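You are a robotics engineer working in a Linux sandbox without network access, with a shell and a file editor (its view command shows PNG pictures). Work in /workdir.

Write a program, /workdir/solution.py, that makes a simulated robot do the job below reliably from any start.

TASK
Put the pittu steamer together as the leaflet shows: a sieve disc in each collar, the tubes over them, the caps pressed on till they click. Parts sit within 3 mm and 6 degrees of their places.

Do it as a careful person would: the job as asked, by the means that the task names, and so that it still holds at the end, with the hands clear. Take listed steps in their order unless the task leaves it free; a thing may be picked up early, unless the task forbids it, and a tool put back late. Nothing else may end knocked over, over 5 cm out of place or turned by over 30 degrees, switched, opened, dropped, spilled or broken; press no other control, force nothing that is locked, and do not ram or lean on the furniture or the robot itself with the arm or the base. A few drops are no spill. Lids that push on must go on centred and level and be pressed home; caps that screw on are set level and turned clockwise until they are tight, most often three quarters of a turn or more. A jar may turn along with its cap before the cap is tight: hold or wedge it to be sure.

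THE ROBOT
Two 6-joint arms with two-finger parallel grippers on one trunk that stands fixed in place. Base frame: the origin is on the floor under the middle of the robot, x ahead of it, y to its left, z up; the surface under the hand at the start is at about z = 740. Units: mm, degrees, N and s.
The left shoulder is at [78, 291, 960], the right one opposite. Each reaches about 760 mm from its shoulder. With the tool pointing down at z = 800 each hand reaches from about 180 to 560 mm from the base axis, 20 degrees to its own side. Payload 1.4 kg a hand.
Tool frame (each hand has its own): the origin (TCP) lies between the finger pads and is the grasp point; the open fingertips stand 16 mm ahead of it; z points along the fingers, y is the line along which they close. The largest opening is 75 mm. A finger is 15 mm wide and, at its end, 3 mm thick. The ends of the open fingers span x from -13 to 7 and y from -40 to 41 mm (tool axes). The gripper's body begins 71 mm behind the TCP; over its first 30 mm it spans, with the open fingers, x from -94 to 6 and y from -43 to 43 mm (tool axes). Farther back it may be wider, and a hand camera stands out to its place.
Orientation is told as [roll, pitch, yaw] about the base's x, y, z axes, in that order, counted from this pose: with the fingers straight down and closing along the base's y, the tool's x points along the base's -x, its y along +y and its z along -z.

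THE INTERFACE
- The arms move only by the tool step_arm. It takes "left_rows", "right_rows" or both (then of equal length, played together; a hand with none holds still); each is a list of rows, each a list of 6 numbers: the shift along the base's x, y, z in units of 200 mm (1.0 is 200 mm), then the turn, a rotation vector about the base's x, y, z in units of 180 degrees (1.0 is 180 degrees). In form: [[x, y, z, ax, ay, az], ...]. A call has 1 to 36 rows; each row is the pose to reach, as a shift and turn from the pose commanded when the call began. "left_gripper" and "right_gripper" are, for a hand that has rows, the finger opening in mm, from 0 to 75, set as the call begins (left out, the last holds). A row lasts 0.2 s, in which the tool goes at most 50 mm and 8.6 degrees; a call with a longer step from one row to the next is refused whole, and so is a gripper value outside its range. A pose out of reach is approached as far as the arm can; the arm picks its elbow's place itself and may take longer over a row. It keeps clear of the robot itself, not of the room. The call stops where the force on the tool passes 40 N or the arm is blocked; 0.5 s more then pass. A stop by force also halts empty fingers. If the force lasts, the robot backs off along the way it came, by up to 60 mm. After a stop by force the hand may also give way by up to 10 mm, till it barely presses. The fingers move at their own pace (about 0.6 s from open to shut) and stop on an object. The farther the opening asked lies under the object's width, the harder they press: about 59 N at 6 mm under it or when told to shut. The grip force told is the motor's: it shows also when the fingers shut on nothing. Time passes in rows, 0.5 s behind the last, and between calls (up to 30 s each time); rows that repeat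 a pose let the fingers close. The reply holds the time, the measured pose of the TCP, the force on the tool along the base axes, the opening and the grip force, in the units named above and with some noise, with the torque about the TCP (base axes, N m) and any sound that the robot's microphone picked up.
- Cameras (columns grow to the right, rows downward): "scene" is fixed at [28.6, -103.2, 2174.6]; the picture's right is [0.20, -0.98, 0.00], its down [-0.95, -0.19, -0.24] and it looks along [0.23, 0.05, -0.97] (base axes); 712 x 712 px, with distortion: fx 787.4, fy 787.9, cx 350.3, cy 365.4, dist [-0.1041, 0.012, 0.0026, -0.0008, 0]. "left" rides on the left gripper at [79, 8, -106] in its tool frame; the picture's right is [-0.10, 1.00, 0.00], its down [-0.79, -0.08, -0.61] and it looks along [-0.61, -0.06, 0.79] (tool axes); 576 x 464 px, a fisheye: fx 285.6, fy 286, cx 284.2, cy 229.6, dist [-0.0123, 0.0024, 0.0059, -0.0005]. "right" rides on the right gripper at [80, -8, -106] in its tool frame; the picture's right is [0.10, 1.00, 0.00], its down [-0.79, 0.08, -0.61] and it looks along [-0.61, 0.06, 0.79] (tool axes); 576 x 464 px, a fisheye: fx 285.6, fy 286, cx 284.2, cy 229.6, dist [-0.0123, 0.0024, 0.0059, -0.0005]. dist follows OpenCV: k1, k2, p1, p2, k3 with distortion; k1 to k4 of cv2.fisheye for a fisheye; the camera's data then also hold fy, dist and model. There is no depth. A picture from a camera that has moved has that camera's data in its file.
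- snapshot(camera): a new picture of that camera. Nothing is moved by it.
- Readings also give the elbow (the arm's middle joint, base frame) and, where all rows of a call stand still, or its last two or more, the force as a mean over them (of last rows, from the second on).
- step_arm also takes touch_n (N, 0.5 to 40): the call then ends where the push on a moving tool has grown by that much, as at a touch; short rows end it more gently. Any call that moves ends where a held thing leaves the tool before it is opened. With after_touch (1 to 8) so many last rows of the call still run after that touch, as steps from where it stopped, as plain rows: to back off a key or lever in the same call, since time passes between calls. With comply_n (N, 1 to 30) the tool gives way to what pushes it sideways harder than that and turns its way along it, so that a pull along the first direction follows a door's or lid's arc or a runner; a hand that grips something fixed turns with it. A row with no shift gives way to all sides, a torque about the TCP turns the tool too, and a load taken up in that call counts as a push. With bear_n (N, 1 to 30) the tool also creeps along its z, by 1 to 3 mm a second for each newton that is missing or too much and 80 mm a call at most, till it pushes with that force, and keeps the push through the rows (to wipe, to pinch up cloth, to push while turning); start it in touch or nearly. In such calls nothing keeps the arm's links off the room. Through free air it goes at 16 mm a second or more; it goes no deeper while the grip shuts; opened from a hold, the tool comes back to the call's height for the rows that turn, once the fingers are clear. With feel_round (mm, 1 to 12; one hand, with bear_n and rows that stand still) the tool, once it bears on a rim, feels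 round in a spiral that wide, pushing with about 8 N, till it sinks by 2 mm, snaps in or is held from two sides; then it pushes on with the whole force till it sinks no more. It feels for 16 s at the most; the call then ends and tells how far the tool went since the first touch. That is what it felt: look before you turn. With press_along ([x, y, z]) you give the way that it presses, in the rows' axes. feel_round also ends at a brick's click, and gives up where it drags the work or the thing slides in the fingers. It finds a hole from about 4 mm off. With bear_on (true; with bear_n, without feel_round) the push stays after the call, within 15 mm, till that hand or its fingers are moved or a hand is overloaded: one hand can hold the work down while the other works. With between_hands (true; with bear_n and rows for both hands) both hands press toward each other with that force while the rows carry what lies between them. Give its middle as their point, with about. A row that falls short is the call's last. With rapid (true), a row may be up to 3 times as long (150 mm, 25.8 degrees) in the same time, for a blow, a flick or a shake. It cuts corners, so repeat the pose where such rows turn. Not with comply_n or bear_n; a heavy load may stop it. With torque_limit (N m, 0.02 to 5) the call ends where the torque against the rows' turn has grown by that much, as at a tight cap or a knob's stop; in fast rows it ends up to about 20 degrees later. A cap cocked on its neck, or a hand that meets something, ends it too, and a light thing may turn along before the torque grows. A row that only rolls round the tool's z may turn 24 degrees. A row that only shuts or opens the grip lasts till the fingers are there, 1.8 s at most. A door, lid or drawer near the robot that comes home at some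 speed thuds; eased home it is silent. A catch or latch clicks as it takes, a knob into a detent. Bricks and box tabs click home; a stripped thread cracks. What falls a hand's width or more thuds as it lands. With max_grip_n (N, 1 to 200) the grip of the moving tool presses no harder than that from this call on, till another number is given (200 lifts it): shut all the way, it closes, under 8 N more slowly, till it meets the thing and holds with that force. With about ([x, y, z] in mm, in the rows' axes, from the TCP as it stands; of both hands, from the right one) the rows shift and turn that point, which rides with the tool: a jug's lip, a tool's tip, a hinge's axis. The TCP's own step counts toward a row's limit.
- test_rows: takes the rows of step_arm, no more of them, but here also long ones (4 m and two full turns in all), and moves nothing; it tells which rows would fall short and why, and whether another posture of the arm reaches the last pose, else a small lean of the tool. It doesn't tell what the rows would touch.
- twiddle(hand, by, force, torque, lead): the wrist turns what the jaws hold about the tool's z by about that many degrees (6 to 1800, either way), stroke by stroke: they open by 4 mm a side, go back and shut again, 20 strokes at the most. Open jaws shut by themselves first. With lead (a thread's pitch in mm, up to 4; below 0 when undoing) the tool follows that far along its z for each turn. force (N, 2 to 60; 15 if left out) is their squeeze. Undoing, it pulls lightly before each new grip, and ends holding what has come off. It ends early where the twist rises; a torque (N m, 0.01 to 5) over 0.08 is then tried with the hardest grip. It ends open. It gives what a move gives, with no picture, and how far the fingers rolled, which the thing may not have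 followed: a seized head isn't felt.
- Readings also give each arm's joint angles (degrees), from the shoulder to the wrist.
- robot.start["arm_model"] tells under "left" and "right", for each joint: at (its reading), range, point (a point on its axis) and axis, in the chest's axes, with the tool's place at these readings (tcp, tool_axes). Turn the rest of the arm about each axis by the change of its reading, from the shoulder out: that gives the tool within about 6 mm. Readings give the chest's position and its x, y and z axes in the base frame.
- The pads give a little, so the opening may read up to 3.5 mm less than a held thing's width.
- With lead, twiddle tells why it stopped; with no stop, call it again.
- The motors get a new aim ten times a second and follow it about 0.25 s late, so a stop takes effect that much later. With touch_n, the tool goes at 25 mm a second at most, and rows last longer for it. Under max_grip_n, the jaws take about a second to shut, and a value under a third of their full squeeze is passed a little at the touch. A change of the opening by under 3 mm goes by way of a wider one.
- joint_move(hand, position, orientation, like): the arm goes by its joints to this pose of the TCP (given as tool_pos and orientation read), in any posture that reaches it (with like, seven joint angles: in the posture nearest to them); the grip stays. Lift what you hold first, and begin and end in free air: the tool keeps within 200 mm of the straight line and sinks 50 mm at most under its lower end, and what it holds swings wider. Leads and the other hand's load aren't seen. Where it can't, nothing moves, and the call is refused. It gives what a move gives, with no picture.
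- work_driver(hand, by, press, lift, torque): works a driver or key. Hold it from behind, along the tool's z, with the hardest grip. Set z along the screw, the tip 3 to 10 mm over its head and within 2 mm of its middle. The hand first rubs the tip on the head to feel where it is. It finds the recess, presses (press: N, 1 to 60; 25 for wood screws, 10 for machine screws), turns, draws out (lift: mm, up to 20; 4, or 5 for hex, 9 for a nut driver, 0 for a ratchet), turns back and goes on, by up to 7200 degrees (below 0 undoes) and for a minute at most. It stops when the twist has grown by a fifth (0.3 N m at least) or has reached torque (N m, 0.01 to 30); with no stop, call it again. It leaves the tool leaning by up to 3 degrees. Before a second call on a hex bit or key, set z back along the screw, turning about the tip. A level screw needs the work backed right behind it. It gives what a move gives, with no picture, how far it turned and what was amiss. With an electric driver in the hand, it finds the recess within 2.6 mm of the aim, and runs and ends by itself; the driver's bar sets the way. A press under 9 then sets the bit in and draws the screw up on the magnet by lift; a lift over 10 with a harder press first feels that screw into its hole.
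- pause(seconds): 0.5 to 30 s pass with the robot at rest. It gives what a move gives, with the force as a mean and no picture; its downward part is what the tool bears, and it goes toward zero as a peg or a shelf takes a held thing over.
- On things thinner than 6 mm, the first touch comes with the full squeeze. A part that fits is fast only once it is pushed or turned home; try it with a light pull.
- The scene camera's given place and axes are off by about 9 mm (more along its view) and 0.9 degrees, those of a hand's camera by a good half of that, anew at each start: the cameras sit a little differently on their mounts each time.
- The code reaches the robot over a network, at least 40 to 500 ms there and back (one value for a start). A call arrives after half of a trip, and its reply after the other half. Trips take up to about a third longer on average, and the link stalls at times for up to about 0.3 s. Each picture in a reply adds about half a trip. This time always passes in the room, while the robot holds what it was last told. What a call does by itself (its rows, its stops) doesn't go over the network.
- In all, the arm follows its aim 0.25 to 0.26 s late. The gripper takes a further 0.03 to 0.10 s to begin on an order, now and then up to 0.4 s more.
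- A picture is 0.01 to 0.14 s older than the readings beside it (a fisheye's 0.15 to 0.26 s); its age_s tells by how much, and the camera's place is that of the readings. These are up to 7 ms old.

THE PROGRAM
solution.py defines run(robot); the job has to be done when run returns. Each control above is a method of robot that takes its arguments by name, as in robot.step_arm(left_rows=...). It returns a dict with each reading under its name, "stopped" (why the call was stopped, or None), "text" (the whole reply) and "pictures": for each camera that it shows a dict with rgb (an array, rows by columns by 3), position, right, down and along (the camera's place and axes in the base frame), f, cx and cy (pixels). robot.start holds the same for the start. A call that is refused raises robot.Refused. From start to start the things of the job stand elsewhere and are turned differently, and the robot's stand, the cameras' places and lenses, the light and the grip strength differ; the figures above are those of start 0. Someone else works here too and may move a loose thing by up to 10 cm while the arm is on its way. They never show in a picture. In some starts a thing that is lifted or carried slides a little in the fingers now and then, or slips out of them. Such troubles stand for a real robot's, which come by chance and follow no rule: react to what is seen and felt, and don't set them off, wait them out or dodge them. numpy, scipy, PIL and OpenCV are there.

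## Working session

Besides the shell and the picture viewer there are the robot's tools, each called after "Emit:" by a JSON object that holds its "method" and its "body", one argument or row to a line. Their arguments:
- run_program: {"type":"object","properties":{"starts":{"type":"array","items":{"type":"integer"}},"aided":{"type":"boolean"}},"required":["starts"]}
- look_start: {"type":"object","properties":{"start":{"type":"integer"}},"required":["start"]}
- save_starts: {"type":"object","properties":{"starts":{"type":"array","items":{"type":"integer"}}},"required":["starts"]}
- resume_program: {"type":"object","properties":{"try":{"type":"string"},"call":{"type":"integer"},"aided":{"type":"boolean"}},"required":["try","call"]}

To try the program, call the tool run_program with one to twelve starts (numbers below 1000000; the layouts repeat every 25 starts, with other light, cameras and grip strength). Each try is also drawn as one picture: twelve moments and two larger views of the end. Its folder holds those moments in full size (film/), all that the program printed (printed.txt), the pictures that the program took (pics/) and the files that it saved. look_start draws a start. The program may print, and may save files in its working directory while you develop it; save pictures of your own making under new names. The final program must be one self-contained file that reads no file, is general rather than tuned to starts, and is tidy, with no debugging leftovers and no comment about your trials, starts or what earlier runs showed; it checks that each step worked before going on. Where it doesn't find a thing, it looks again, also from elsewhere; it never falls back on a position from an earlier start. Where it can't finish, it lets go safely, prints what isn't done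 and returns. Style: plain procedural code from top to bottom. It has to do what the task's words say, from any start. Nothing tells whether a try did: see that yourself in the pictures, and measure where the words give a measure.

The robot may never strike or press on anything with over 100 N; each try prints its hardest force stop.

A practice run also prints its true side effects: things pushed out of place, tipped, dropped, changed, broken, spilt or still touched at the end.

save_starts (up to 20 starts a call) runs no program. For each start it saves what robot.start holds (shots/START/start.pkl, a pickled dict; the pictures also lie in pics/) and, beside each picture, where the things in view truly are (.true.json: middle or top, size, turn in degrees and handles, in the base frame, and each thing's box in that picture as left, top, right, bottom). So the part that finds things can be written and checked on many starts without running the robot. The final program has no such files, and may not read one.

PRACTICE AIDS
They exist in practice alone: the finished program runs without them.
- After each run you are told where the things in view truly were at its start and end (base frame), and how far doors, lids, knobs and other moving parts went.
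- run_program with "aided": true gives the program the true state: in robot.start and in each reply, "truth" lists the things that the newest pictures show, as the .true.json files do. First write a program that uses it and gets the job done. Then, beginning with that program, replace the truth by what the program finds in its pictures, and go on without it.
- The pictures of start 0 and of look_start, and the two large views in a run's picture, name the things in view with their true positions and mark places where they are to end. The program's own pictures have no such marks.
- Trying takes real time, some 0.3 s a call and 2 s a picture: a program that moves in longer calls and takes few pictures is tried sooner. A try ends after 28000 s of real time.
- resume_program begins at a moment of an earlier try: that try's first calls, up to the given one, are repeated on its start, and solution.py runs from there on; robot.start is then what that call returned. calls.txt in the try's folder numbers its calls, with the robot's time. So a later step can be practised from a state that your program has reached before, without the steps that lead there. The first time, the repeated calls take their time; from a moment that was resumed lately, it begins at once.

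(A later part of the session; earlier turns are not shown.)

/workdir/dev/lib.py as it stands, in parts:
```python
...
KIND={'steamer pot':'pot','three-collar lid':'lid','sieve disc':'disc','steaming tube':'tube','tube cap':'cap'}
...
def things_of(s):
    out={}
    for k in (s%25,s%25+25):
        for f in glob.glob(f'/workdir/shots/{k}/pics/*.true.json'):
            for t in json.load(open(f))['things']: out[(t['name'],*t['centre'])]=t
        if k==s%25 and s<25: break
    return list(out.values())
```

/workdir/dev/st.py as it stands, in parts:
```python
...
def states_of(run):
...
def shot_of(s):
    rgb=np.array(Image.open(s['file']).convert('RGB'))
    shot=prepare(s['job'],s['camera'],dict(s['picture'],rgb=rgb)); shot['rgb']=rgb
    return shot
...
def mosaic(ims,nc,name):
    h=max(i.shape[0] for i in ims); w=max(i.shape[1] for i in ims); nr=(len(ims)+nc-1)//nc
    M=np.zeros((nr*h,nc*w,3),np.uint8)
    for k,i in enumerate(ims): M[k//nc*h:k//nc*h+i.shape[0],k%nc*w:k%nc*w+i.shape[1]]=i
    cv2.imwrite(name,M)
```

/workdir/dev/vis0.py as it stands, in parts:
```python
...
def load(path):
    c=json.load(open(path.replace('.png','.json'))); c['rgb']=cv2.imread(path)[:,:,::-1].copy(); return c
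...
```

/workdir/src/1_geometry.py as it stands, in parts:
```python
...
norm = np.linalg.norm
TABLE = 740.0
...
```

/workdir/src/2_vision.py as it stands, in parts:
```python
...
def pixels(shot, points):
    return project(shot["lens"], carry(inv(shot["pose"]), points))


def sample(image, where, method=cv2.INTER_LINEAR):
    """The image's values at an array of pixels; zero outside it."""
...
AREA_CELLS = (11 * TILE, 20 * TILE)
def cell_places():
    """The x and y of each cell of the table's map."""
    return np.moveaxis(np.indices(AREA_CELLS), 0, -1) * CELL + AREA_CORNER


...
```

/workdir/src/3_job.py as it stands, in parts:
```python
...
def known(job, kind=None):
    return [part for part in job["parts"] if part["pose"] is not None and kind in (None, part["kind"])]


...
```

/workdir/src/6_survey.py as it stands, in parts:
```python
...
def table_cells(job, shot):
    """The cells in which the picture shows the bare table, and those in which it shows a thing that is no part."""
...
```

```bash
cd /workdir; cat src/2_vision.py
```

```text
# ---------------------------------------------------------------- pictures

def project(lens, points):
    """Pixels of points given in the camera's frame."""
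    x, y, z, k = points[..., 0], points[..., 1], points[..., 2], lens["dist"]
    if lens["model"] == "fisheye":
        out = np.hypot(x, y) + 1e-6
        angle = np.arctan2(out, z)
        bent = np.minimum(angle * angle, 2.0)
        scale = angle * (1 + bent * (k[0] + bent * (k[1] + bent * (k[2] + bent * k[3])))) / out
        u, v = x * scale, y * scale
    else:
        a, b = x / z, y / z
        bent = np.minimum(a * a + b * b, 1.5)
        scale = 1 + bent * (k[0] + bent * (k[1] + bent * k[4]))
        u = a * scale + 2 * k[2] * a * b + k[3] * (bent + 2 * a * a)
        v = b * scale + k[2] * (bent + 2 * b * b) + 2 * k[3] * a * b
    return np.stack([lens["f"] * u + lens["cx"], lens["fy"] * v + lens["cy"]], -1)


def pixels(shot, points):
    return project(shot["lens"], carry(inv(shot["pose"]), points))


def sample(image, where, method=cv2.INTER_LINEAR):
    """The image's values at an array of pixels; zero outside it."""
    flat = where.reshape(-1, 2).astype(np.float32)
    padded = np.vstack([flat, np.zeros((-len(flat) % 256, 2), np.float32)]).reshape(-1, 256, 2)
    if not len(flat):
        return np.zeros(where.shape[:-1] + image.shape[2:])
    values = cv2.remap(image, padded, None, method).reshape((-1,) + image.shape[2:])
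    return values[:len(flat)].reshape(where.shape[:-1] + image.shape[2:])


def read_camera(picture):
    pose = shift(*picture["position"])
    pose[:3, :3] = Rotation.from_matrix(np.array([picture[key] for key in ("right", "down", "along")]).T).as_matrix()
    return pose


def camera_pose(job, camera):
    if camera == "scene":
        return nudge(job["scene"]["pose"], job["scene"]["error"])
    arm = job["arms"][camera]
    return tool_pose(arm) @ nudge(arm["mount"], arm["error"][MOUNT])


def open_view(job, shot):
    """1 where the picture shows the room, 0 where the robot itself or the lens's rim is in the way."""
    lens, mask = shot["lens"], np.ones(shot["colour"].shape[:2], np.uint8)
    for hand, arm in job["arms"].items():
        if hand == shot["camera"]:
            to_camera = inv(nudge(arm["mount"], arm["error"][MOUNT]))
            mask &= cv2.circle(np.zeros_like(mask), (int(lens["cx"]), int(lens["cy"])), 300, 1, -1)
            body = [(x, y, z) for x in (-94, 7) for y in (-43, 43) for z in (-70, -101)]
            body += [(-10, y, -150) for y in (-35, 35)]
            fingers = [(FINGER_CORNERS + (0, arm["opening"] / 2, 0)) * (1, side, 1) for side in (1, -1)]
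            for corners in fingers + [body]:
                spots = project(lens, carry(to_camera, corners))
                cv2.fillConvexPoly(mask, cv2.convexHull(spots.astype(np.int32)), 0)
        else:
            centres, radii = body_balls(arm, true_joints(arm)[None], arm["opening"])
            sizes = (radii + 8) * lens["f"] / norm(centres[0] - shot["pose"][:3, 3], axis=1)
            for (u, v), size in zip(pixels(shot, centres[0]), sizes):
                cv2.circle(mask, (int(u), int(v)), int(size), 0, -1)
    return cv2.erode(mask, np.ones((7, 7), np.uint8), borderValue=0).astype(np.float32)


def prepare(job, camera, picture, fingers_too=False):
    """A picture with what the fits need: colour, edge directions, and redness beside the table's wood."""
    red, green, blue = np.moveaxis(picture["rgb"].astype(np.float32), -1, 0)
    light = (red + green + blue) / 3
    colour = cv2.GaussianBlur(np.dstack([light, 1.2 * (red - blue), 0.6 * (red - 2 * green + blue)]), (0, 0), 0.6)
    redness = np.log(cv2.GaussianBlur(red + 4, (0, 0), 0.9) / cv2.GaussianBlur(blue + 4, (0, 0), 0.9))
    lens = {key: picture[key] for key in ("f", "fy", "cx", "cy", "model")}
    lens["dist"] = [float(k) for k in picture["dist"]]
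    shot = dict(camera=camera, lens=lens, colour=colour, pose=camera_pose(job, camera))
    shot["mask"] = open_view(job, shot)
    if camera not in job["wood"]:
        spots = pixels(shot, np.c_[disc_grid(300, 12) * (0.6, 1.5) + (480, 0), np.full(len(disc_grid(300, 12)), TABLE)])
        spots = spots[sample(shot["mask"], spots) > 0.99]
        reds = sample(redness, spots)
        wooden = reds > np.percentile(reds, 80) - 0.15
        job["wood"][camera] = np.median(sample(light, spots)[wooden]), np.median(reds[wooden])
    shot["colour"] /= job["wood"][camera][0]
    across, down = cv2.Sobel(colour, -1, 1, 0) / 8, cv2.Sobel(colour, -1, 0, 1) / 8
    xx, yy, xy = (across * across).sum(2), (down * down).sum(2), (across * down).sum(2)
    tensor = cv2.GaussianBlur(np.dstack([xx - yy, 2 * xy, xx + yy]), (0, 0), 0.9)
    tint = np.clip((redness - job["wood"][camera][1]) / 0.25, -1, 1)
    shot["cues"] = np.dstack([tensor[..., :2] / (tensor[..., 2:] + 0.03**2), tint])
    if not fingers_too:
        shot["cues"] *= shot["mask"][..., None]
    return shot


def marks_of(shot, kind, pose, blockers=()):
    """A part's marks in the base frame, without those that the picture cannot show, and the share that is left.

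    The face of an overturned part mirrors the table, so its tint does not count.
    """
    eye = shot["pose"][:3, 3]
    marks = placed(outline(kind, carry(inv(pose), eye)), pose)
    marks = marks[(marks[:, 7] == 0) | (pose[2, 2] > -0.4)]
    free = sample(shot["mask"], pixels(shot, marks[:, :3])) > 0.99
    for other, other_pose in blockers:
        if free.any():
            back = inv(other_pose)
            free[free] = ~hides(other, carry(back, marks[free, :3]), carry(back, eye))
    return marks[free], free.mean() if len(free) else 0.0


def match(shot, marks, points, cues):
    """How well the edges and the tints agree with the picture, for each trial place of the marks' points."""
    normals = pixels(shot, marks[:, :3] + marks[:, 3:6]) - pixels(shot, marks[:, :3])
    double = 2 * np.arctan2(normals[:, 1], normals[:, 0])
    values, edge = sample(cues, pixels(shot, points.astype(np.float32))), marks[:, 7] == 0
    edges = (values[:, edge, 0] * np.cos(double[edge]) + values[:, edge, 1] * np.sin(double[edge])).sum(1)
    tints = (values[:, ~edge, 2] * marks[~edge, 7]).sum(1) + 0.5
    return edges / max(edge.sum(), 12) * np.clip(0.45 + 0.7 * tints / ((~edge).sum() + 1), 0.1, 1)


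def match_steps(shot, marks, origin, steps, blur):
    """The match for each of many steps about origin, with the picture's cues blurred by so many pixels."""
    few, swings = marks[::1 + len(marks) // 70], Rotation.from_rotvec(steps[:, 3:], degrees=True).as_matrix()
    points = (few[:, :3] - origin) @ swings.transpose(0, 2, 1) + (origin + steps[:, :3])[:, None]
    return match(shot, few, points, cv2.GaussianBlur(shot["cues"], (0, 0), blur) if blur > 0.8 else shot["cues"])


def find_edges(shot, marks, window):
    """Pixels from each mark to its edge, pixels per mm there, and how distinct the edge is."""
    spots = pixels(shot, marks[:, :3])
    normals = pixels(shot, marks[:, :3] + marks[:, 3:6] * 0.1) - spots
    scale = norm(normals, axis=1)
    normals /= scale[:, None]
    offsets = np.arange(-window - 1.5, window + 1.51, 0.5)
    lines = spots[:, None] + normals[:, None] * offsets[:, None]
    beside = normals[:, None, ::-1] * (1, -1)
    profile = sum(sample(shot["colour"], lines + beside * k, cv2.INTER_CUBIC) for k in (-1, 0, 1)) / 3
    slope, light = profile[:, 4:-2] - profile[:, 2:-4], profile[..., 0]
    inner, outer = light[:, 3:-3] - light[:, :-6], light[:, 3:-3] - light[:, 6:]
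    ridge = np.minimum(inner, outer) / 2 + (inner + outer) / 4
    response = np.choose(marks[:, 6:7].astype(int), [norm(slope, axis=2), slope[..., 0], ridge])
    before, here, after, offsets = response[:, :-2], response[:, 1:-1], response[:, 2:], offsets[4:-4]
    peaks = np.where((here >= before) & (here >= after), np.maximum(here, 0), 0)
    best = np.arange(len(marks)), (np.sqrt(peaks) * (1 - 0.6 * (offsets / window) ** 2)).argmax(1)
    bend = np.minimum(before[best] - 2 * here[best] + after[best], -1e-6)
    found = offsets[best[1]] + 0.5 * np.clip(0.5 * (before[best] - after[best]) / bend, -0.5, 0.5)
    return found, scale * 10, peaks[best] ** 2 / (peaks[best] ** 2 + 0.06**2)


def shift_per_step(marks, origin):
    """How far each mark moves along its normal for a step about origin."""
    return np.c_[marks[:, 3:6], np.radians(np.cross(marks[:, :3] - origin, marks[:, 3:6]))]


def fit_pose(shot, marks_at, pose, spread, random):
    """Fits an outline to the picture, near pose as far as the covariance spread allows.

    Returns the step from pose, the information that the picture gives on it, and the quality of the fit.
    """
    step, values, vectors = np.zeros(6), *np.linalg.eigh(spread)
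    root = vectors * np.sqrt(np.maximum(values, 0))
    marks = marks_at(pose)
    if len(marks) < 14:
        return step, np.zeros((6, 6)), 0.0
    per_mm = shot["lens"]["f"] / norm(marks[:, :3].mean(0) - shot["pose"][:3, 3])
    doubt = per_mm * norm(shift_per_step(marks, pose[:3, 3]) @ root, axis=1).max()
    width = 1.6
    while doubt * width > 1.5 and len(marks) >= 14:
        reach = doubt * width
        steps = np.vstack([np.zeros(6), random.normal(size=(int(min(150 + 4 * reach**2, 3000)), 6)) @ root.T * width])
        step = step + steps[match_steps(shot, marks, pose[:3, 3] + step[:3], steps, min(reach / 10, 2.5)).argmax()]
        marks = marks_at(nudge(pose, step))
        width *= 0.3
    for window in (5, 4, 3, 2, 2) if doubt > 2 else (3, 2, 2):
        moved = nudge(pose, step)
        marks = marks_at(moved)
        edges = marks[marks[:, 7] == 0]
        if len(edges) < 12:
            return step, np.zeros((6, 6)), 0.0
        found, scale, distinct = find_edges(shot, edges, window)
        noise = window / 3
        weights = distinct / (1 + (found / noise) ** 2) / noise**2
        rows = shift_per_step(edges, moved[:3, 3]) * scale[:, None]
        info = rows.T @ (rows * weights[:, None])
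        step = spread @ np.linalg.solve(np.eye(6) + info @ spread, rows.T @ (weights * found) + info @ step)
    marks = marks_at(nudge(pose, step))
    return step, info, match(shot, marks, marks[None, :, :3], shot["cues"])[0]


def fit_sieve(shot, pose):
    """Fits a disc to the two rings of its holes. Returns its pose and the information on it, or None."""
    line, eye = np.arange(-26, 26.1, 0.25), shot["pose"][:3, 3]
    face = carry(pose, np.dstack([*np.meshgrid(line, line), np.full((len(line), len(line)), SIEVE_FACE)]))
    light = sample(shot["colour"][..., 0], pixels(shot, face), cv2.INTER_CUBIC)
    xx, yy, xy = (ndimage.gaussian_filter(light, 4, order) for order in ((2, 0), (0, 2), (1, 1)))
    dip = ((xx + yy) / 2 - np.hypot((xx - yy) / 2, xy)) * (sample(shot["mask"], pixels(shot, face)) > 0.99)
    dip *= dip == ndimage.maximum_filter(dip, 13)
    holes = face[dip > max(0.5 * np.sort(dip, None)[-8], 0)]
    if len(holes) < 11:
        return None

    def misfit(step):
        back = inv(nudge(pose, np.r_[step, 0]))
        start, rays = carry(back, eye), (holes - eye) @ back[:3, :3].T
        out = norm(start[:2] + rays[:, :2] * (SIEVE_FACE - start[2]) / rays[:, 2:], axis=1)
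        return np.r_[out - np.where(out < np.mean(SIEVE_RINGS), *SIEVE_RINGS), step[2:] / 40]

    centre = max(disc_grid(8, 0.7), key=lambda offset: np.exp(-misfit(np.r_[offset, 0, 0, 0]) ** 2).sum())
    fit = min((least_squares(misfit, np.r_[centre, 0, tilt], loss="arctan", f_scale=0.4) for tilt in disc_grid(6, 6)),
              key=lambda trial: trial.cost)
    count = (abs(fit.fun[:-3]) < 0.35).sum()
    log("  sieve", fit.x, count, "of", len(holes), level=2)  #dev
    if count < max(11, 0.55 * len(holes)):
        return None
    return nudge(pose, np.r_[fit.x, 0]), np.pad(fit.jac.T @ fit.jac / 0.12**2, (0, 1))


# ---------------------------------------------------------------- the filter

ARM_MEAN = np.array([[0, 0.9, 0.1, 0.4, 0, 0], [1, 0, 0, 0, -1.15, 0], [0, 0, 0, 0, 0, 0], [0, 0, 2, 0, 0, 0],
                     [0.05, 0.02, 0.01, 0.02, 0.03, 0.02]]).ravel()
ARM_SPREAD = np.array([[0.7, 0.5, 0.4, 2.3, 1.8, 2.0], [3, 2.5, 2, 0.2, 0.3, 0.1], [0.5, 0.5, 0.5, 0.1, 0.1, 0.1],
                       [4.5, 3.5, 6, 0.3, 0.3, 0.3], [0.06, 0.05, 0.05, 0.06, 0.08, 0.08]]).ravel()
GOOD_FIT, CLEAR_FIT = 0.3, 0.55


def states(owner):
    """The filter's states that belong to an arm, a part or the scene camera."""
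    return slice(owner["slot"], owner["slot"] + owner["size"])


def forget(job, part, spread):
    """Cuts a part's ties to the other estimates and gives it this covariance."""
    job["spread"][states(part), :] = job["spread"][:, states(part)] = 0
    job["spread"][states(part), states(part)] = spread


def arm_effect(job, arm, point):
    """The step about point by which the tool is off, for each state of the filter."""
    base = true_base(arm)
    frames = links(arm["hand"], base, true_joints(arm))
    effect = np.zeros((6, len(job["spread"])))
    moves = jacobian(arm["hand"], frames, point)
    effect[:, states(arm)] = np.c_[moves, lever(base[:3, 3], point), lever(frames[-1][:3, 3], point),
                                   np.zeros((6, 6)), moves * arm["play"]]
    return effect


def camera_effect(job, camera, point):
    """The step about point by which the camera is off, for each state of the filter."""
    swing = lever(camera_pose(job, camera)[:3, 3], point)
    if camera == "scene":
        effect = np.zeros((6, len(job["spread"])))
        effect[:, states(job["scene"])] = swing
        return effect
    arm = job["arms"][camera]
    effect = arm_effect(job, arm, point)
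    effect[:, states(arm)][:, MOUNT] = swing @ in_axes(tool_pose(arm))
    return effect


def part_effect(job, part):
    """The step by which the part is off, for each state of the filter."""
    if part["arm"] is None:
        effect = np.zeros((6, len(job["spread"])))
        effect[:, states(part)] = np.eye(6)
        return effect
    effect = arm_effect(job, part["arm"], part_pose(part)[:3, 3])
    effect[:, states(part)] = in_axes(tool_pose(part["arm"]))
    return effect


def measurement_noise(shot, origin, step, info):
    """The covariance of a fit, with room for the errors that its marks share."""
    sight = origin - shot["pose"][:3, 3]
    noise = 3 * inv(info + np.eye(6) * 1e-5) + np.diag([0.2, 0.2, 0.2, 0.12, 0.12, 0.12]) ** 2
    noise[:3, :3] += np.outer(sight, sight) * 0.004**2
    noise[:3, :3] += np.eye(3) * ((0.15 * norm(sight) / shot["lens"]["f"]) ** 2 + (0.03 * norm(step[:3])) ** 2)
    return noise


def correct(job, effect, step, noise):
    """The Kalman update for a measured step, of which effect tells how it follows from the states."""
    gain = job["spread"] @ effect.T @ inv(effect @ job["spread"] @ effect.T + noise)
    change = gain @ step
    job["spread"] -= gain @ effect @ job["spread"]
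    job["spread"] = (job["spread"] + job["spread"].T) / 2
    for owner in (*job["arms"].values(), job["scene"]):
        owner["error"] = owner["error"] + change[states(owner)]
    for part in job["parts"]:
        if part["pose"] is not None:
            part["pose"] = nudge(part["pose"], change[states(part)])


def unbiased(step, info, spread):
    """Takes the pull of the prior back out of a fitted step."""
    return step + inv(info + np.eye(6) * 1e-5) @ np.linalg.solve(spread + np.eye(6) * 1e-9, step)


def fit_mount(job, shot):
    """Finds how a hand's camera sits on its mount from the fingers that it shows."""
    arm = job["arms"][shot["camera"]]
    tool = tool_pose(arm)
    marks = finger_outline(arm["opening"], carry(inv(tool), shot["pose"][:3, 3]))
    effect = arm_effect(job, arm, tool[:3, 3]) - camera_effect(job, arm["hand"], tool[:3, 3])
    spread = effect @ job["spread"] @ effect.T
    step, info, quality = fit_pose(shot, lambda at: placed(marks, at), tool, spread, job["random"])
    if quality > GOOD_FIT:
        correct(job, effect, unbiased(step, info, spread), 2 * inv(info + np.eye(6) * 1e-5) + np.eye(6) * 0.1**2)
    return quality > GOOD_FIT


def blockers_of(job, part):
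    return [(other["kind"], part_pose(other)) for other in known(job) if other is not part]


def slack_of(part, amount):
    """The covariance of how far a part may have got from its estimate; a held one slides and turns between the pads."""
    turning, little = 2.0 * (part["kind"] == "lid"), min(amount, 2.0) / amount
    if part["arm"] is not None:
        swing = lever(UP * part["arm"]["plan"]["grip"]["ahead"], part["pose"][:3, 3])
        rolling = 2.5 if part["kind"] == "pot" else 0.4
        return swing @ np.diag([1.0, 0.3 * little, 1.0, rolling * little, 1.2, 0.4 * little]) ** 2 @ swing.T * amount**2
    if astray(part):
        swing = lever(middle_of(part["kind"], part["pose"]), part["pose"][:3, 3])
        return swing @ np.diag([1.0, 1.0, 0.8 * little, 1.2 * little, 1.2 * little, 1.5]) ** 2 @ swing.T * amount**2
    if part["seat"] is None:
        return np.diag([1.0, 1.0, 0.3 * turning, 0.25 * turning, 0.25 * turning, turning]) ** 2 * amount**2
    if part["done"]:
        return np.diag([0.6, 0.6, 0.2 * little, 0.3 * little, 0.3 * little, turning / 2]) ** 2 * amount**2
    return np.diag([1.0, 1.0, 1.5 * little, 1.5 * little, 1.5 * little, turning]) ** 2 * amount**2


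def shows_hole(shot, pose):
    """Whether the dark hole of a collar shows where a disc at pose would cover it."""
    hole, rim = disc_grid(3, 1.5), circle(np.arange(12) * np.pi / 6) * 23 + UP * 4
    light = [sample(shot["colour"][..., 0], pixels(shot, carry(pose, points)))
             for points in (np.c_[hole, np.full(len(hole), -11.0)], rim)]
    log("  hole", round(np.median(light[0]) / np.median(light[1]), 2), level=2)  #dev
    return np.median(light[0]) < 0.25 * np.median(light[1])


def locate(job, shot, part, amount):
    """Fits a part near its estimate, with so much slack.

    Returns the fit, False where the part is not there, or None where the picture cannot tell.
    """
    shot["pose"] = camera_pose(job, shot["camera"])
    pose, kind, slack = part_pose(part), part["kind"], slack_of(part, amount)
    origin, eye = pose[:3, 3], shot["pose"][:3, 3]
    blockers = [(other, at) for other, at in blockers_of(job, part) if may_hide(eye, pose, kind, at, other)]
    marks, share = marks_of(shot, kind, pose, blockers)
    if share < 0.25 or len(marks) < 18 or SHAPES[kind]["radius"] * shot["lens"]["f"] / norm(origin - eye) < 7:
        return None
    effect = part_effect(job, part) - camera_effect(job, shot["camera"], origin)
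    expected = effect @ job["spread"] @ effect.T + np.eye(6) * 1e-4
    own = effect[:, states(part)]
    spread = expected + own @ slack @ own.T + np.diag([0.4, 0.4, 0.4, 0.1, 0.1, 0.1]) ** 2
    step, info, quality = fit_pose(shot, lambda at: marks_of(shot, kind, at, blockers)[0], pose, spread, job["random"])
    measured = unbiased(step, info, spread)
    face_shows = norm(origin - eye) < min(250, 5 * carry(inv(pose), eye)[2])
    sieve = kind == "disc" and face_shows and fit_sieve(shot, nudge(pose, step))
    if sieve:
        step = measured = step_between(pose, sieve[0])
        info, quality = sieve[1], 0.9
    elif kind == "disc" and part["seat"]:
        return False if share > 0.7 and shows_hole(shot, pose) else None
    part["quality"] = quality  #dev
    if quality < (GOOD_FIT if amount < 4 else CLEAR_FIT - 0.1):
        return False if share > 0.6 else None
    return dict(pose=nudge(pose, step), quality=quality, effect=effect, expected=expected, spread=spread, slack=slack,
                step=measured, noise=measurement_noise(shot, origin, step, info))


def track(job, shot, part, amounts):
    """Locates a part, with more and more slack till the fit is clear, and learns from that.

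    A part that lies far from its estimate is taken to have moved. Returns what locate does.
    """
    fit = locate(job, shot, part, amounts[0])
    for amount in amounts[1:]:
        if fit is False or fit and fit["quality"] < CLEAR_FIT:
            trial = locate(job, shot, part, amount)
            fit = trial if trial and trial["quality"] > (fit and fit["quality"]) + 0.1 else fit
    if fit:
        surprise = fit["step"] @ np.linalg.solve(fit["expected"] + fit["noise"], fit["step"])
        part["surprise"], part["quality"] = surprise, fit["quality"]  #dev
        if surprise > 25:
            job["spread"][states(part), states(part)] += fit["slack"]
            surprise = fit["step"] @ np.linalg.solve(fit["spread"] + fit["noise"], fit["step"])
        correct(job, fit["effect"], fit["step"], fit["noise"] * max(1.0, surprise / 12))
    return fit


def may_hide(eye, pose, kind, other_pose, other_kind):
    """Whether the other part is near enough to the line of sight to hide some of this one."""
    (middle, reach), (other, other_reach) = [
        (middle_of(name, at), np.hypot(SHAPES[name]["radius"], SHAPES[name]["height"] / 2))
        for at, name in ((pose, kind), (other_pose, other_kind))]
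    share = np.clip((other - eye) @ (middle - eye) / norm(middle - eye) ** 2, 0, 1)
    return norm(eye + share * (middle - eye) - other) < reach + other_reach


# ---------------------------------------------------------------- finding things on the table

CELL = 4.0
TILE = 16
AREA_CORNER = np.array([190.0, -670.0])
AREA_CELLS = (11 * TILE, 20 * TILE)


def cell_places():
    """The x and y of each cell of the table's map."""
    return np.moveaxis(np.indices(AREA_CELLS), 0, -1) * CELL + AREA_CORNER


def score_map(shot, kind, blockers, rest, region):
    """For each cell of the region, how well the part would match there and how much the picture counts.

    rest is the part's pose where it lies over the origin.
    """
    places, scores, counts = cell_places(), np.zeros(AREA_CELLS), np.zeros(AREA_CELLS)
    eye = shot["pose"][:3, 3]
    for i in range(0, AREA_CELLS[0], TILE):
        for j in range(0, AREA_CELLS[1], TILE):
            tile = np.s_[i:i + TILE, j:j + TILE]
            cells = np.c_[places[tile].reshape(-1, 2), np.zeros(TILE * TILE)]
            pose, offsets = shift(*cells.mean(0)) @ rest, cells - cells.mean(0)
            middle = middle_of(kind, pose)
            size = SHAPES[kind]["radius"] * shot["lens"]["f"] / norm(middle - eye)
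            shows = region[tile].any() and sample(shot["mask"], pixels(shot, middle + offsets[::5])).any()
            if size < 7 or not shows:
                continue
            marks = outline(kind, carry(inv(pose), eye))
            if kind == "lid":
                marks = marks[(norm(marks[:, :2], axis=1) > 80) | (marks[:, 7] != 0)]
            marks = placed(marks[::1 + len(marks) // 60], pose)
            points = offsets[:, None] + marks[:, :3]
            few = points[:, ::6].reshape(-1, 3)
            free = sample(shot["mask"], pixels(shot, few)) > 0.99
            for other, at in blockers:
                if may_hide(eye, pose, "pot", at, other):
                    free &= ~hides(other, carry(inv(at), few), carry(inv(at), eye))
            share = free.reshape(len(cells), -1).mean(1)
            scores[tile] = (match(shot, marks, points, shot["cues"]) / np.maximum(share, 0.6)).reshape(TILE, TILE)
            counts[tile] = (np.clip(2 * share - 0.6, 0, 1) * min(size / 14, 1)).reshape(TILE, TILE)
    return scores, counts * region


def best_cells(scores, count, apart):
    """The count highest peaks of a map, as (place, score)."""
    places, scores, peaks = cell_places(), scores.copy(), []
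    for _ in range(count):
        cell = np.unravel_index(scores.argmax(), scores.shape)
        peaks.append((places[cell], scores[cell]))
        scores[norm(places - places[cell], axis=2) < apart] = -1
    return peaks


def on_wood(shot, kind, place):
    """Whether the table shows round a part at place, unlike round a drawing or a thing beyond its edge."""
    ring = circle(np.arange(24) * np.pi / 12) * (SHAPES[kind]["radius"] + 12) + (*place, TABLE)
    spots = pixels(shot, ring)[sample(shot["mask"], pixels(shot, ring)) > 0.99]
    return (sample(shot["cues"], spots)[:, 2] > -0.7).sum() > 0.3 * len(spots)


def best_turn(shot, kind, pose):
    """The pose, a lid's turned about its axis as it matches best, and its score, which is less if much is hidden."""
    options = []
    for yaw in range(-60, 60, 6) if kind == "lid" else (0,):
        turned = pose @ turn(2, float(yaw))
        marks, share = marks_of(shot, kind, turned)
        trials = marks[:, :3] + np.c_[disc_grid(4, 2), np.zeros(13)][:, None]
        score = match(shot, marks, trials, shot["cues"]).max() if len(marks) >= 14 else 0.0
        options.append((turned, score * min(share / 0.8, 1)))
    return max(options, key=lambda option: option[1])


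def polish(shots, kind, pose, blockers, random):
    """The pose near this one that matches all the pictures best, and its score."""
    freedom = np.array([1, 1, 1, 1.5, 1.5, 1.5] if pose[2, 3] > TABLE + 1 else [1, 1, 0, 0, 0, 1.5])
    for width in (4.0, 3.0, 2.0, 1.2, 0.7):
        steps = np.vstack([np.zeros(6), random.normal(size=(400, 6)) * freedom * width])
        middle, total, weights = middle_of(kind, pose), np.zeros(len(steps)), 0.5
        for shot in shots:
            marks, share = marks_of(shot, kind, pose, blockers)
            per_mm = shot["lens"]["f"] / norm(middle - shot["pose"][:3, 3])
            weight = np.clip(2 * share - 0.6, 0, 1) * min(per_mm, 1) ** 2 * 2
            if len(marks) >= 14:
                total += weight * match_steps(shot, marks, middle, steps, 0.7 * per_mm * width)
                weights += weight
        pose = shift(*middle) @ nudge(np.eye(4), steps[total.argmax()]) @ shift(*-middle) @ pose
    return pose, total.max() / weights
```

```bash
cd /workdir; ls runs/024_start620/pics | grep png | head -30; cat dev/lib.py; cat dev/devhead.py | head -40; ls runs; python - <<'E'
import cv2,glob,numpy as np
fs=[sorted(glob.glob(f'/workdir/shots/{s}/pics/*scene.png')) for s in range(25)]
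print([len(f) for f in fs])
E
```

```text
000_left.png
000_right.png
000_scene.png
004_left.png
005_right.png
006_scene.png
009_left.png
012_left.png
015_left.png
016_scene.png
019_left.png
023_right.png
026_right.png
028_right.png
029_scene.png
032_right.png
034_scene.png
037_right.png
039_right.png
043_right.png
047_right.png
058_right.png
061_scene.png
064_left.png
066_left.png
070_left.png
072_left.png
081_left.png
083_scene.png
085_left.png
import pickle,types,time,sys,json,glob,os
os.environ['OMP_NUM_THREADS']='1'; os.environ['OPENBLAS_NUM_THREADS']='1'
for _f in sorted(glob.glob('/workdir/src/[0-9]_*.py')): exec(compile(open(_f).read(),_f,'exec'))
np.set_printoptions(precision=2,suppress=True,linewidth=200); cv2.setNumThreads(1)
from vis0 import show,tile,load
KIND={'steamer pot':'pot','three-collar lid':'lid','sieve disc':'disc','steaming tube':'tube','tube cap':'cap'}
def start_of(s): return pickle.load(open(f'/workdir/shots/{s}/start.pkl','rb'))
def things_of(s):
    out={}
    for k in (s%25,s%25+25):
        for f in glob.glob(f'/workdir/shots/{k}/pics/*.true.json'):
            for t in json.load(open(f))['things']: out[(t['name'],*t['centre'])]=t
        if k==s%25 and s<25: break
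    return list(out.values())

import pickle, time
np.set_printoptions(precision=2, suppress=True, linewidth=220)
cv2.setNumThreads(1)
_LOG = dict(file=None, rec=None)
def log(*a, level=1):
    if level > 3: return
    if _LOG["file"] is None: _LOG["file"] = open("dev.txt", "w")
    rec = _LOG["rec"]
    print(f"[{len(rec.log) if rec else 0} {rec.last.get('t', 0) if rec else 0:.0f}]", *a, file=_LOG["file"], flush=True)
class Rec:
    def __init__(s, robot): s.r = robot; s.start = robot.start; s.Refused = robot.Refused; s.log = []; s.last = robot.start; s.truth = robot.start.get("truth")
    def __getattr__(s, n):
        def f(**k):
            r = getattr(s.r, n)(**k)
            s.log.append((n, k, {a: (b if a != 'pictures' else {c: {x: y for x, y in p.items() if x != 'rgb'} for c, p in b.items()}) for a, b in r.items()}))
            if 'left_tool_pos' in r: s.last = r
            if n == 'snapshot': s.truth = r.get("truth")
            return r
        return f
_NAMES = {'steamer pot': 'pot', 'three-collar lid': 'lid', 'sieve disc': 'disc', 'steaming tube': 'tube', 'tube cap': 'cap'}
def truth_of(part):
    T = [t for t in (_LOG["rec"].truth or []) if _NAMES.get(t["name"]) == part["kind"]]
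    if not T or part["pose"] is None: return None
    m = carry(part_pose(part), UP * SHAPES[part["kind"]]["height"] / 2)
    t = min(T, key=lambda t: norm(m - t["centre"]))
    return t["centre"][:2], t.get("foot_top_z"), t.get("tilt")
def overlay(job, shot, name=None):
    im = np.clip(shot["rgb"][:, :, ::-1] * (100 / np.median(shot["rgb"])), 0, 255).astype(np.uint8)
    im = cv2.resize(im, None, fx=2, fy=2, interpolation=cv2.INTER_CUBIC)
    shot["pose"] = camera_pose(job, shot["camera"])
    for part in known(job):
        marks = marks_of(shot, part["kind"], part_pose(part), blockers_of(job, part))[0]
        for u in pixels(shot, marks[marks[:, 7] == 0, :3]):
            cv2.circle(im, (int((u[0] * 2 + .5) * 8), int((u[1] * 2 + .5) * 8)), 8, (0, 255, 0) if part["arm"] is None else (0, 0, 255), -1, cv2.LINE_AA, 3)
    if shot["camera"] != "scene": im = im[::-1, ::-1]
    cv2.imwrite(f"o{len(_LOG['rec'].log):03d}.jpg", im, [cv2.IMWRITE_JPEG_QUALITY, 85])
def dump_map(job):
    wood, other, clutter = job["dbg"]
    np.savez_compressed("maps.npz", room=job["room"], floor=job["floor"], inside=job["inside"], clutter=job["clutter"])
003_start28
004_start0
005_start0
005_start1
006_start3
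007_start3
008_start12
008_start17
008_start23
008_start3
008_start4
008_start8
009_start0
009_start3
010_start12
010_start13
010_start17
010_start3
011_start17
012_start13
012_start17
012_start5
013_start12
013_start14
013_start22
013_start4
013_start6
014_start10
014_start11
014_start15
014_start16
014_start18
014_start19
014_start2
014_start20
014_start7
014_start9
015_start10
015_start101
015_start103
015_start105
015_start108
015_start11
015_start19
015_start2
015_start21
015_start24
016_start12
016_start13
016_start17
017_start12
017_start13
017_start17
017_start23
017_start3
017_start8
018_start201
018_start202
018_start203
018_start205
018_start208
018_start210
018_start211
018_start213
018_start217
018_start219
018_start221
018_start224
019_start1
019_start10
019_start13
019_start17
019_start5
019_start8
020_start300
020_start304
020_start306
020_start307
020_start309
020_start312
020_start314
020_start315
020_start316
020_start318
020_start320
020_start324
021_start101
021_start103
021_start19
021_start2
021_start22
021_start316
021_start414
021_start418
021_start423
021_start441
021_start446
021_start9
022_start500
022_start501
022_start502
022_start503
022_start504
022_start505
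022_start506
022_start507
022_start508
022_start509
022_start510
022_start511
023_start600
023_start601
023_start602
023_start603
023_start604
023_start605
023_start606
023_start607
023_start608
023_start609
023_start610
023_start611
024_start612
024_start613
024_start614
024_start615
024_start616
024_start617
024_start618
024_start619
024_start620
024_start621
024_start622
024_start623
[1, 1, 1, 1, 1, 1, 1, 1, 1, 1, 1, 1, 1, 1, 1, 1, 1, 1, 1, 1, 1, 1, 1, 1, 1]
```

View /workdir/runs/024_start620/pics/006_scene.png

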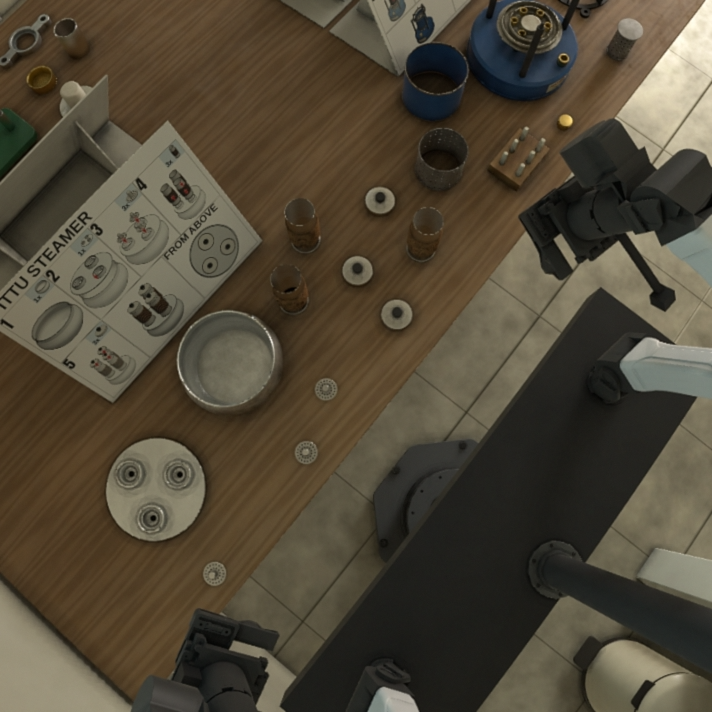

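```bash
cd /workdir/dev; sed -n 60,120p devhead.py; cat t16.py | head -70; python - <<'E'
from lib import *
for s in range(25):
    T=things_of(s)
    o=[t for t in T if t['name'] not in KIND]
    P=[t for t in T if t['name'] in KIND]
    near=[(t['name'],np.round(t['centre']).astype(int).tolist(),np.round(t['size']).astype(int).tolist(),int(min(norm(np.array(t['centre'][:2])-p['centre'][:2]) for p in P))) for t in o if abs(t['centre'][1])<680 and t['centre'][0]<720 and 'wick' != t['name'].split()[-1]]
    print(s,near)
E
```

```text
    overlay(job, shot)
def log_plan(p):
    if p["cost"] == np.inf: log("PLAN none"); return
    log("PLAN", p["part"]["kind"], part_pose(p["part"])[:2, 3].round(), "->", seat_place(p["seat"]).round(), p["arm"]["hand"], "lean", p["lean"], "yaw", round(p["yaw"]), "cost", round(p["cost"]), round(p["strain"]))
"""Offline planner simulation. Args: seeds (layout = seed % 25; seed >= 25 adds random moves of parts)."""
from lib import *
import lib
def log(*a,**k): pass
lib.log=log
def world(s):
    class R: pass
    r=R(); r.start=start_of(s); job=begin(r); P=cell_places(); clutter=np.zeros(AREA_CELLS,bool); xs=[]
    for t in things_of(s):
        if t['name'] in KIND:
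            p=[p for p in job['parts'] if p['kind']==KIND[t['name']] and p['pose'] is None]
            if p: p[0].update(pose=shift(*t['centre'][:2],TABLE)@turn(2,t['yaw']+90.),trust=2); xs.append(t['centre'][0]-t['size'][0]/2)
    maps=[f for f in sorted(glob.glob('/workdir/runs/0*_start*/maps.npz')) if int(f.split('start')[1].split('/')[0])%25==s and 'clutter' in np.load(f) and '018_start203' not in f]
    if maps:
        m=np.load(maps[-1]); c=m['clutter']; b=ndimage.label(ndimage.binary_dilation(c,iterations=4))[0]*c
        job['clutter']=ndimage.binary_fill_holes(c&(np.bincount(b.ravel())[b]>160)); job['inside']=m['inside']; measure_room(job)
    else:
        pot=known(job,'pot')[0]['pose'][:2,3]
        far=max([p['pose'][0,3]+SHAPES[p['kind']]['radius'] for p in known(job) if abs(p["pose"][1,3]-pot[1])<200+SHAPES[p["kind"]]["radius"]])
        clutter|=(P[...,0]>far+35)&(abs(P[...,1]-pot[1])<200); clutter|=(P[...,1]<-590)|(P[...,1]>560)
        job['clutter']=clutter; job['inside']=P[...,0]-(min(xs)-15); measure_room(job)
    for arm in job['arms'].values(): arm['read']=REST.copy()
    return job
def disturb(job,part,rng,lo,hi):
    for _ in range(200):
        a=rng.uniform(0,6.283); p=part['pose'][:2,3]+rng.uniform(lo,hi)*np.array([np.cos(a),np.sin(a)]); r=SHAPES[part['kind']]['radius']
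        if on_map(job['floor'],p)>r+8 and all(gap_beside(o,p,r)>8 for o in known(job) if o is not part) and min(norm(p-nominal_base(h)[:2,3]) for h in SIDE)<735:
            part['pose']=shift(*p,TABLE)@turn(2,yaw_of(part['pose'])+rng.uniform(-30,30)); return True
def sim(seed):
    s=seed%25; rng=np.random.default_rng(seed); job=world(s); out=[f"{seed}: pot {known(job,'pot')[0]['pose'][:2,3].round()} n={len(known(job))}"]; t=time.time()
    when=set(rng.integers(0,12,3)) if seed>=25 else ()
    if seed>=25:
        for arm in job['arms'].values(): arm['error'][:6]+=rng.normal(size=6)*ARM_SPREAD[:6]
        for p in known(job): disturb(job,p,rng,0,6)
    for n in range(30):
        kind=next_kind(job)
        if kind is None or not loose(job,kind): break
        for lee in (0,9,18):
            job["leeway"]=lee; p=plan_next(job)
            if p is not NO_PLAN: break
        if lee: out.append(f"LEEWAY{lee}")
        if p['cost']==np.inf: out.append('STUCK '+kind+str([(q['pose'][:2,3].round(),[(w['arm']['hand'][0],w['lean'],round(w['cost'],0) if w['cost']<1e9 else None) for w in ways_to_grip(job,q)[:4]]) for q in loose(job,kind)])); pickle.dump({k:v for k,v in job.items() if k!='robot'},open(f'/tmp/stuck{seed}.pkl','wb')); break
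        part=p['part']; place=seat_place(p['seat'])
        if n in when and disturb(job,part,rng,55,100): out.append('MOVED'); continue
        q=joints_for(p['arm'],tool_at(p['hold'],shift(*place),p['yaw']))
        out.append(f"{part['kind']}{'' if p['seat'][0] is not None else '>%d,%d'%tuple(place[:2])} {p['arm']['hand'][0]}{p['lean']} {p['cost']-p['strain']:.0f}+{p['strain']:.0f}"+(f" J{q[2]:.0f}" if q[2]<60 else ''))
        part['pose']=tool_at(p['hold'],shift(*place),p['yaw'])@inv(p['grasp'])
        part['seat']=p['seat'] if p['seat'][0] is not None else None; part['moves']+=1; part['done']=part['seat'] is not None
    print(' | '.join(out),f'N={len(out)-1-out.count("MOVED")} {time.time()-t:.0f}s',flush=True)
if __name__=='__main__':
    from multiprocessing import Pool
    A=[int(a) for a in sys.argv[1:]]
    Pool(2).map(sim,range(*A) if len(A)==2 else A or range(25),1)
0 []
1 [('wide pierced sleeve', [495, -595, 778], [96, 96, 76], 165)]
2 [('wide pierced sleeve', [495, -495, 778], [96, 96, 76], 193)]
3 []
4 [('wide pierced sleeve', [495, -545, 778], [96, 96, 76], 263)]
5 []
6 []
7 []
8 [('wide pierced sleeve', [445, -545, 778], [96, 96, 76], 159)]
9 [('wide pierced sleeve', [545, -595, 778], [96, 96, 76], 148)]
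10 [('wide pierced sleeve', [495, -545, 778], [96, 96, 76], 185)]
11 [('wide pierced sleeve', [495, -495, 778], [96, 96, 76], 167)]
12 [('wide pierced sleeve', [445, -595, 778], [96, 96, 76], 160)]
13 [('wide pierced sleeve', [495, -595, 778], [96, 96, 76], 197)]
14 [('wick block', [480, -660, 753], [108, 74, 26], 300)]
15 [('wide pierced sleeve', [495, -495, 778], [96, 96, 76], 264)]
16 []
17 [('wide pierced sleeve', [495, -645, 778], [96, 96, 76], 243)]
18 []
19 []
20 []
21 [('wide pierced sleeve', [495, -495, 778], [96, 96, 76], 265)]
22 []
23 [('wide pierced sleeve', [445, -495, 778], [96, 96, 76], 155)]
24 [('wide pierced sleeve', [495, -545, 778], [96, 96, 76], 123)]
```

```bash
cd /workdir/dev; cat > m1.py <<'E'
from st import *
def rough_of(shot):
    c=shot['colour']; a,d=cv2.Sobel(c,-1,1,0)/8,cv2.Sobel(c,-1,0,1)/8
    return np.sqrt((a*a+d*d).sum(2))
def one(run):
    out=[]
    for k,s in enumerate(states_of(run)):
        if k>=10: break
        job=s['job']; shot=shot_of(s)
        feet=np.dstack([cell_places(),np.full(AREA_CELLS,TABLE)]); spots=pixels(shot,feet)
        w,o=table_cells(job,shot)
        e=norm(shot['cues'][...,:2],axis=2)
        out.append(dict(cam=s['camera'],w=w,o=o,e=sample(e,spots),g=sample(rough_of(shot),spots),tint=sample(shot['cues'],spots)[...,2],rgb=sample(shot['rgb'].astype(np.float32),spots).astype(np.uint8)))
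    parts=[(p['kind'],p['pose']) for p in known(job)]
    pickle.dump((out,parts,job['inside'],job['clutter']),open(f'/tmp/m_{run}.pkl','wb'))
if __name__=='__main__':
    from multiprocessing import Pool
    runs=[os.path.basename(d) for a in sys.argv[1:] for d in sorted(glob.glob(f'/workdir/runs/{a}*'))]
    Pool(2).map(one,runs,1)
E
time python m1.py 023 024; cat > m2.py <<'E'
from st import *
ims=[]
for run in sys.argv[1:]:
    out,parts,inside,clutter=pickle.load(open(f'/tmp/m_{run}.pkl','rb'))
    print([o['cam'] for o in out])
    for k in (3,5,6,8):
        o=out[k]; sh=(o['w']|o['o'])
        ims.append(np.clip(o['rgb'][::-1,::-1,::-1]*1.5,0,255).astype(np.uint8)); ims.append(np.dstack([o['e']*255]*2+[np.where(sh,o['e']*255,120)])[::-1,::-1].astype(np.uint8))
mosaic(ims,4,'/tmp/a.png')
E
python m2.py 024_start620 024_start614
```

```text
['scene', 'scene', 'scene', 'right', 'right', 'right', 'right', 'right', 'scene', 'left']
['scene', 'scene', 'scene', 'right', 'right', 'right', 'right', 'right', 'scene', 'left']
real	0m23.602s
user	0m43.473s
sys	0m1.822s
```

View /tmp/a.png

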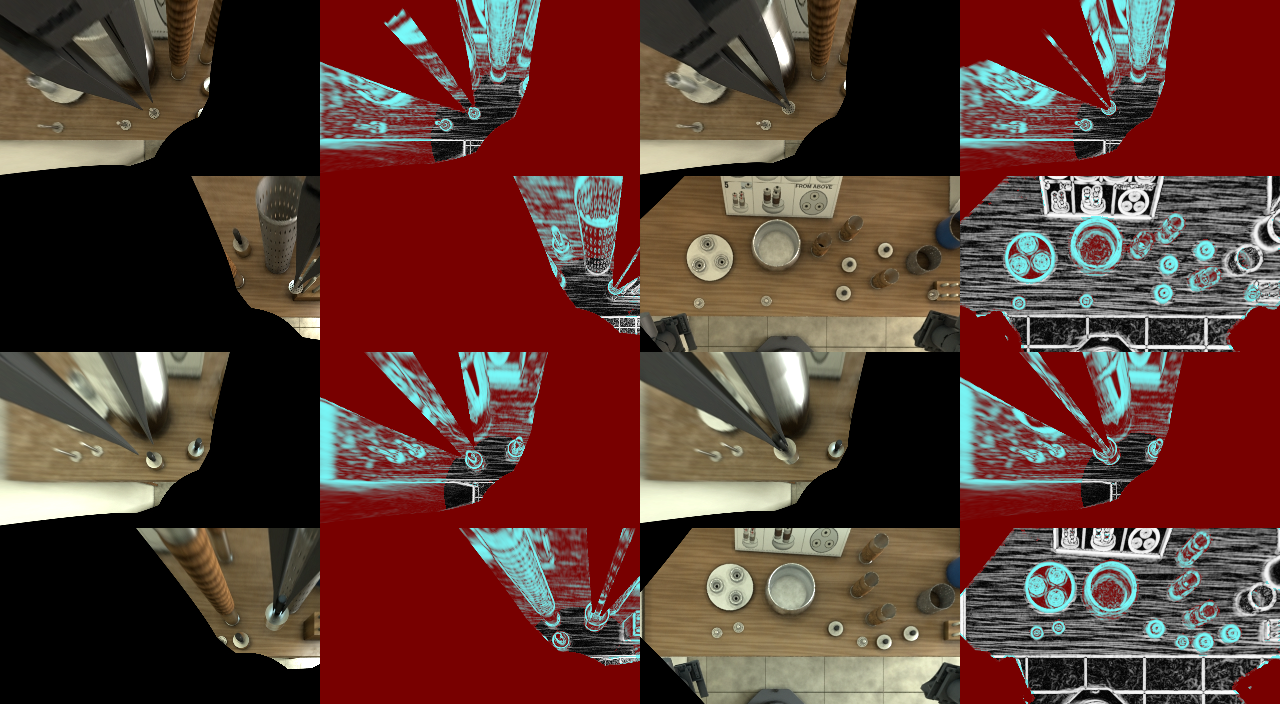

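```bash
cd /workdir; ls runs/*/start.pkl | wc -l; ls runs/*/start.pkl | sed 's/runs.//;s/.start.pkl//' | tr '\n' ' '; cat build.sh; cat dev/devtail.py 2>/dev/null | head -40; ls shots | tr '\n' ' '; cat runs/024_start620/pics/000_scene.json | head -c 900
```

```text
112
013_start12 013_start14 013_start22 013_start4 013_start6 014_start10 014_start11 014_start15 014_start16 014_start18 014_start19 014_start2 014_start20 014_start7 014_start9 015_start10 015_start101 015_start103 015_start105 015_start108 015_start11 015_start19 015_start2 015_start21 015_start24 016_start12 016_start13 016_start17 017_start12 017_start13 017_start17 017_start23 017_start3 017_start8 018_start201 018_start202 018_start203 018_start205 018_start208 018_start210 018_start211 018_start213 018_start217 018_start219 018_start221 018_start224 019_start1 019_start10 019_start13 019_start17 019_start5 019_start8 020_start300 020_start304 020_start306 020_start307 020_start309 020_start312 020_start314 020_start315 020_start316 020_start318 020_start320 020_start324 021_start101 021_start103 021_start19 021_start2 021_start22 021_start316 021_start414 021_start418 021_start423 021_start441 021_start446 021_start9 022_start500 022_start501 022_start502 022_start503 022_start504 022_start505 022_start506 022_start507 022_start508 022_start509 022_start510 022_start511 023_start600 023_start601 023_start602 023_start603 023_start604 023_start605 023_start606 023_start607 023_start608 023_start609 023_start610 023_start611 024_start612 024_start613 024_start614 024_start615 024_start616 024_start617 024_start618 024_start619 024_start620 024_start621 024_start622 024_start623 #!/bin/bash
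# build.sh dev [experiment] | final
cd /workdir
if [ "$1" = final ]; then cat src/[0-9]_*.py | grep -v '#dev$' > solution.py
else { echo 'import os; os.environ["OMP_NUM_THREADS"]=os.environ["OPENBLAS_NUM_THREADS"]="1"'; cat src/1_*.py dev/devhead.py src/[2-9]_*.py $2 dev/devtail.py; } > solution.py; fi
python -m py_compile solution.py && wc -l solution.py

import copy, sys
_observe = observe; _STATES = []
def observe(job, camera, first=()):
    state, first2 = copy.deepcopy(({k: v for k, v in job.items() if k not in ('robot', 'room', 'floor', 'dbg', 'inside', 'clutter')}, list(first)))
    for arm in state['arms'].values(): arm.pop('reply', None)
    rec = _LOG["rec"]
    shot = _observe(job, camera, first)
    with open("states.pks", "ab") as f:
        pickle.dump(dict(i=len(rec.log), job=state, first=first2, camera=camera, caller=sys._getframe(1).f_code.co_name, line=sys._getframe(1).f_lineno,
                     n=sum(e[0] == 'snapshot' for e in rec.log) - 1, picture=rec.log[-1][2]['pictures'][camera], truth=rec.truth), f)
    return shot
_run = run
def run(robot):
    rec = _LOG["rec"] = Rec(robot)
    pickle.dump({a: (b if a != 'pictures' else {c: {x: y for x, y in p.items() if x != 'rgb'} for c, p in b.items()}) for a, b in robot.start.items()}, open("start.pkl", "wb"))
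    try:
        _run(rec)
    except Exception:
        import traceback; log(traceback.format_exc()); raise
    finally:
        pickle.dump(rec.log, open("log.pkl", "wb")); log("cpu", time.process_time())
0 1 10 11 12 13 14 15 16 17 18 19 2 20 21 22 23 24 25 26 27 28 29 3 30 31 32 33 34 35 36 37 38 39 4 5 6 7 8 9 {"position": [283.0, 89.5, 1835.3], "right": [-0.7747, -0.6324, 0.0], "down": [-0.6172, 0.7561, -0.2178], "along": [0.1378, -0.1688, -0.976], "f": 583.4, "cx": 350.3, "cy": 365.4, "fy": 583.7, "dist": [-0.1041, 0.012, 0.0026, -0.0008, 0], "model": "radial", "age_s": 0.112}
```

Emit:
{"method": "save_starts", "body": {
  "starts": [620,614,623,608,612,611,602,609,610,615,616,617,618,619,621,622,613,604,605,606]
}}

```text
shots/620: start.pkl, pics/000_scene.true.json, pics/000_right.true.json, pics/000_left.true.json
shots/614: start.pkl, pics/000_scene.true.json, pics/000_right.true.json, pics/000_left.true.json
shots/623: start.pkl, pics/000_scene.true.json, pics/000_right.true.json, pics/000_left.true.json
shots/608: start.pkl, pics/000_scene.true.json, pics/000_right.true.json, pics/000_left.true.json
shots/612: start.pkl, pics/000_scene.true.json, pics/000_right.true.json, pics/000_left.true.json
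shots/611: start.pkl, pics/000_scene.true.json, pics/000_right.true.json, pics/000_left.true.json
shots/602: start.pkl, pics/000_scene.true.json, pics/000_right.true.json, pics/000_left.true.json
shots/609: start.pkl, pics/000_scene.true.json, pics/000_right.true.json, pics/000_left.true.json
shots/610: start.pkl, pics/000_scene.true.json, pics/000_right.true.json, pics/000_left.true.json
shots/615: start.pkl, pics/000_scene.true.json, pics/000_right.true.json, pics/000_left.true.json
shots/616: start.pkl, pics/000_scene.true.json, pics/000_right.true.json, pics/000_left.true.json
shots/617: start.pkl, pics/000_scene.true.json, pics/000_right.true.json, pics/000_left.true.json
shots/618: start.pkl, pics/000_scene.true.json, pics/000_right.true.json, pics/000_left.true.json
shots/619: start.pkl, pics/000_scene.true.json, pics/000_right.true.json, pics/000_left.true.json
shots/621: start.pkl, pics/000_scene.true.json, pics/000_right.true.json, pics/000_left.true.json
shots/622: start.pkl, pics/000_scene.true.json, pics/000_right.true.json, pics/000_left.true.json
shots/613: start.pkl, pics/000_scene.true.json, pics/000_right.true.json, pics/000_left.true.json
shots/604: start.pkl, pics/000_scene.true.json, pics/000_right.true.json, pics/000_left.true.json
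shots/605: start.pkl, pics/000_scene.true.json, pics/000_right.true.json, pics/000_left.true.json
shots/606: start.pkl, pics/000_scene.true.json, pics/000_right.true.json, pics/000_left.true.json
```

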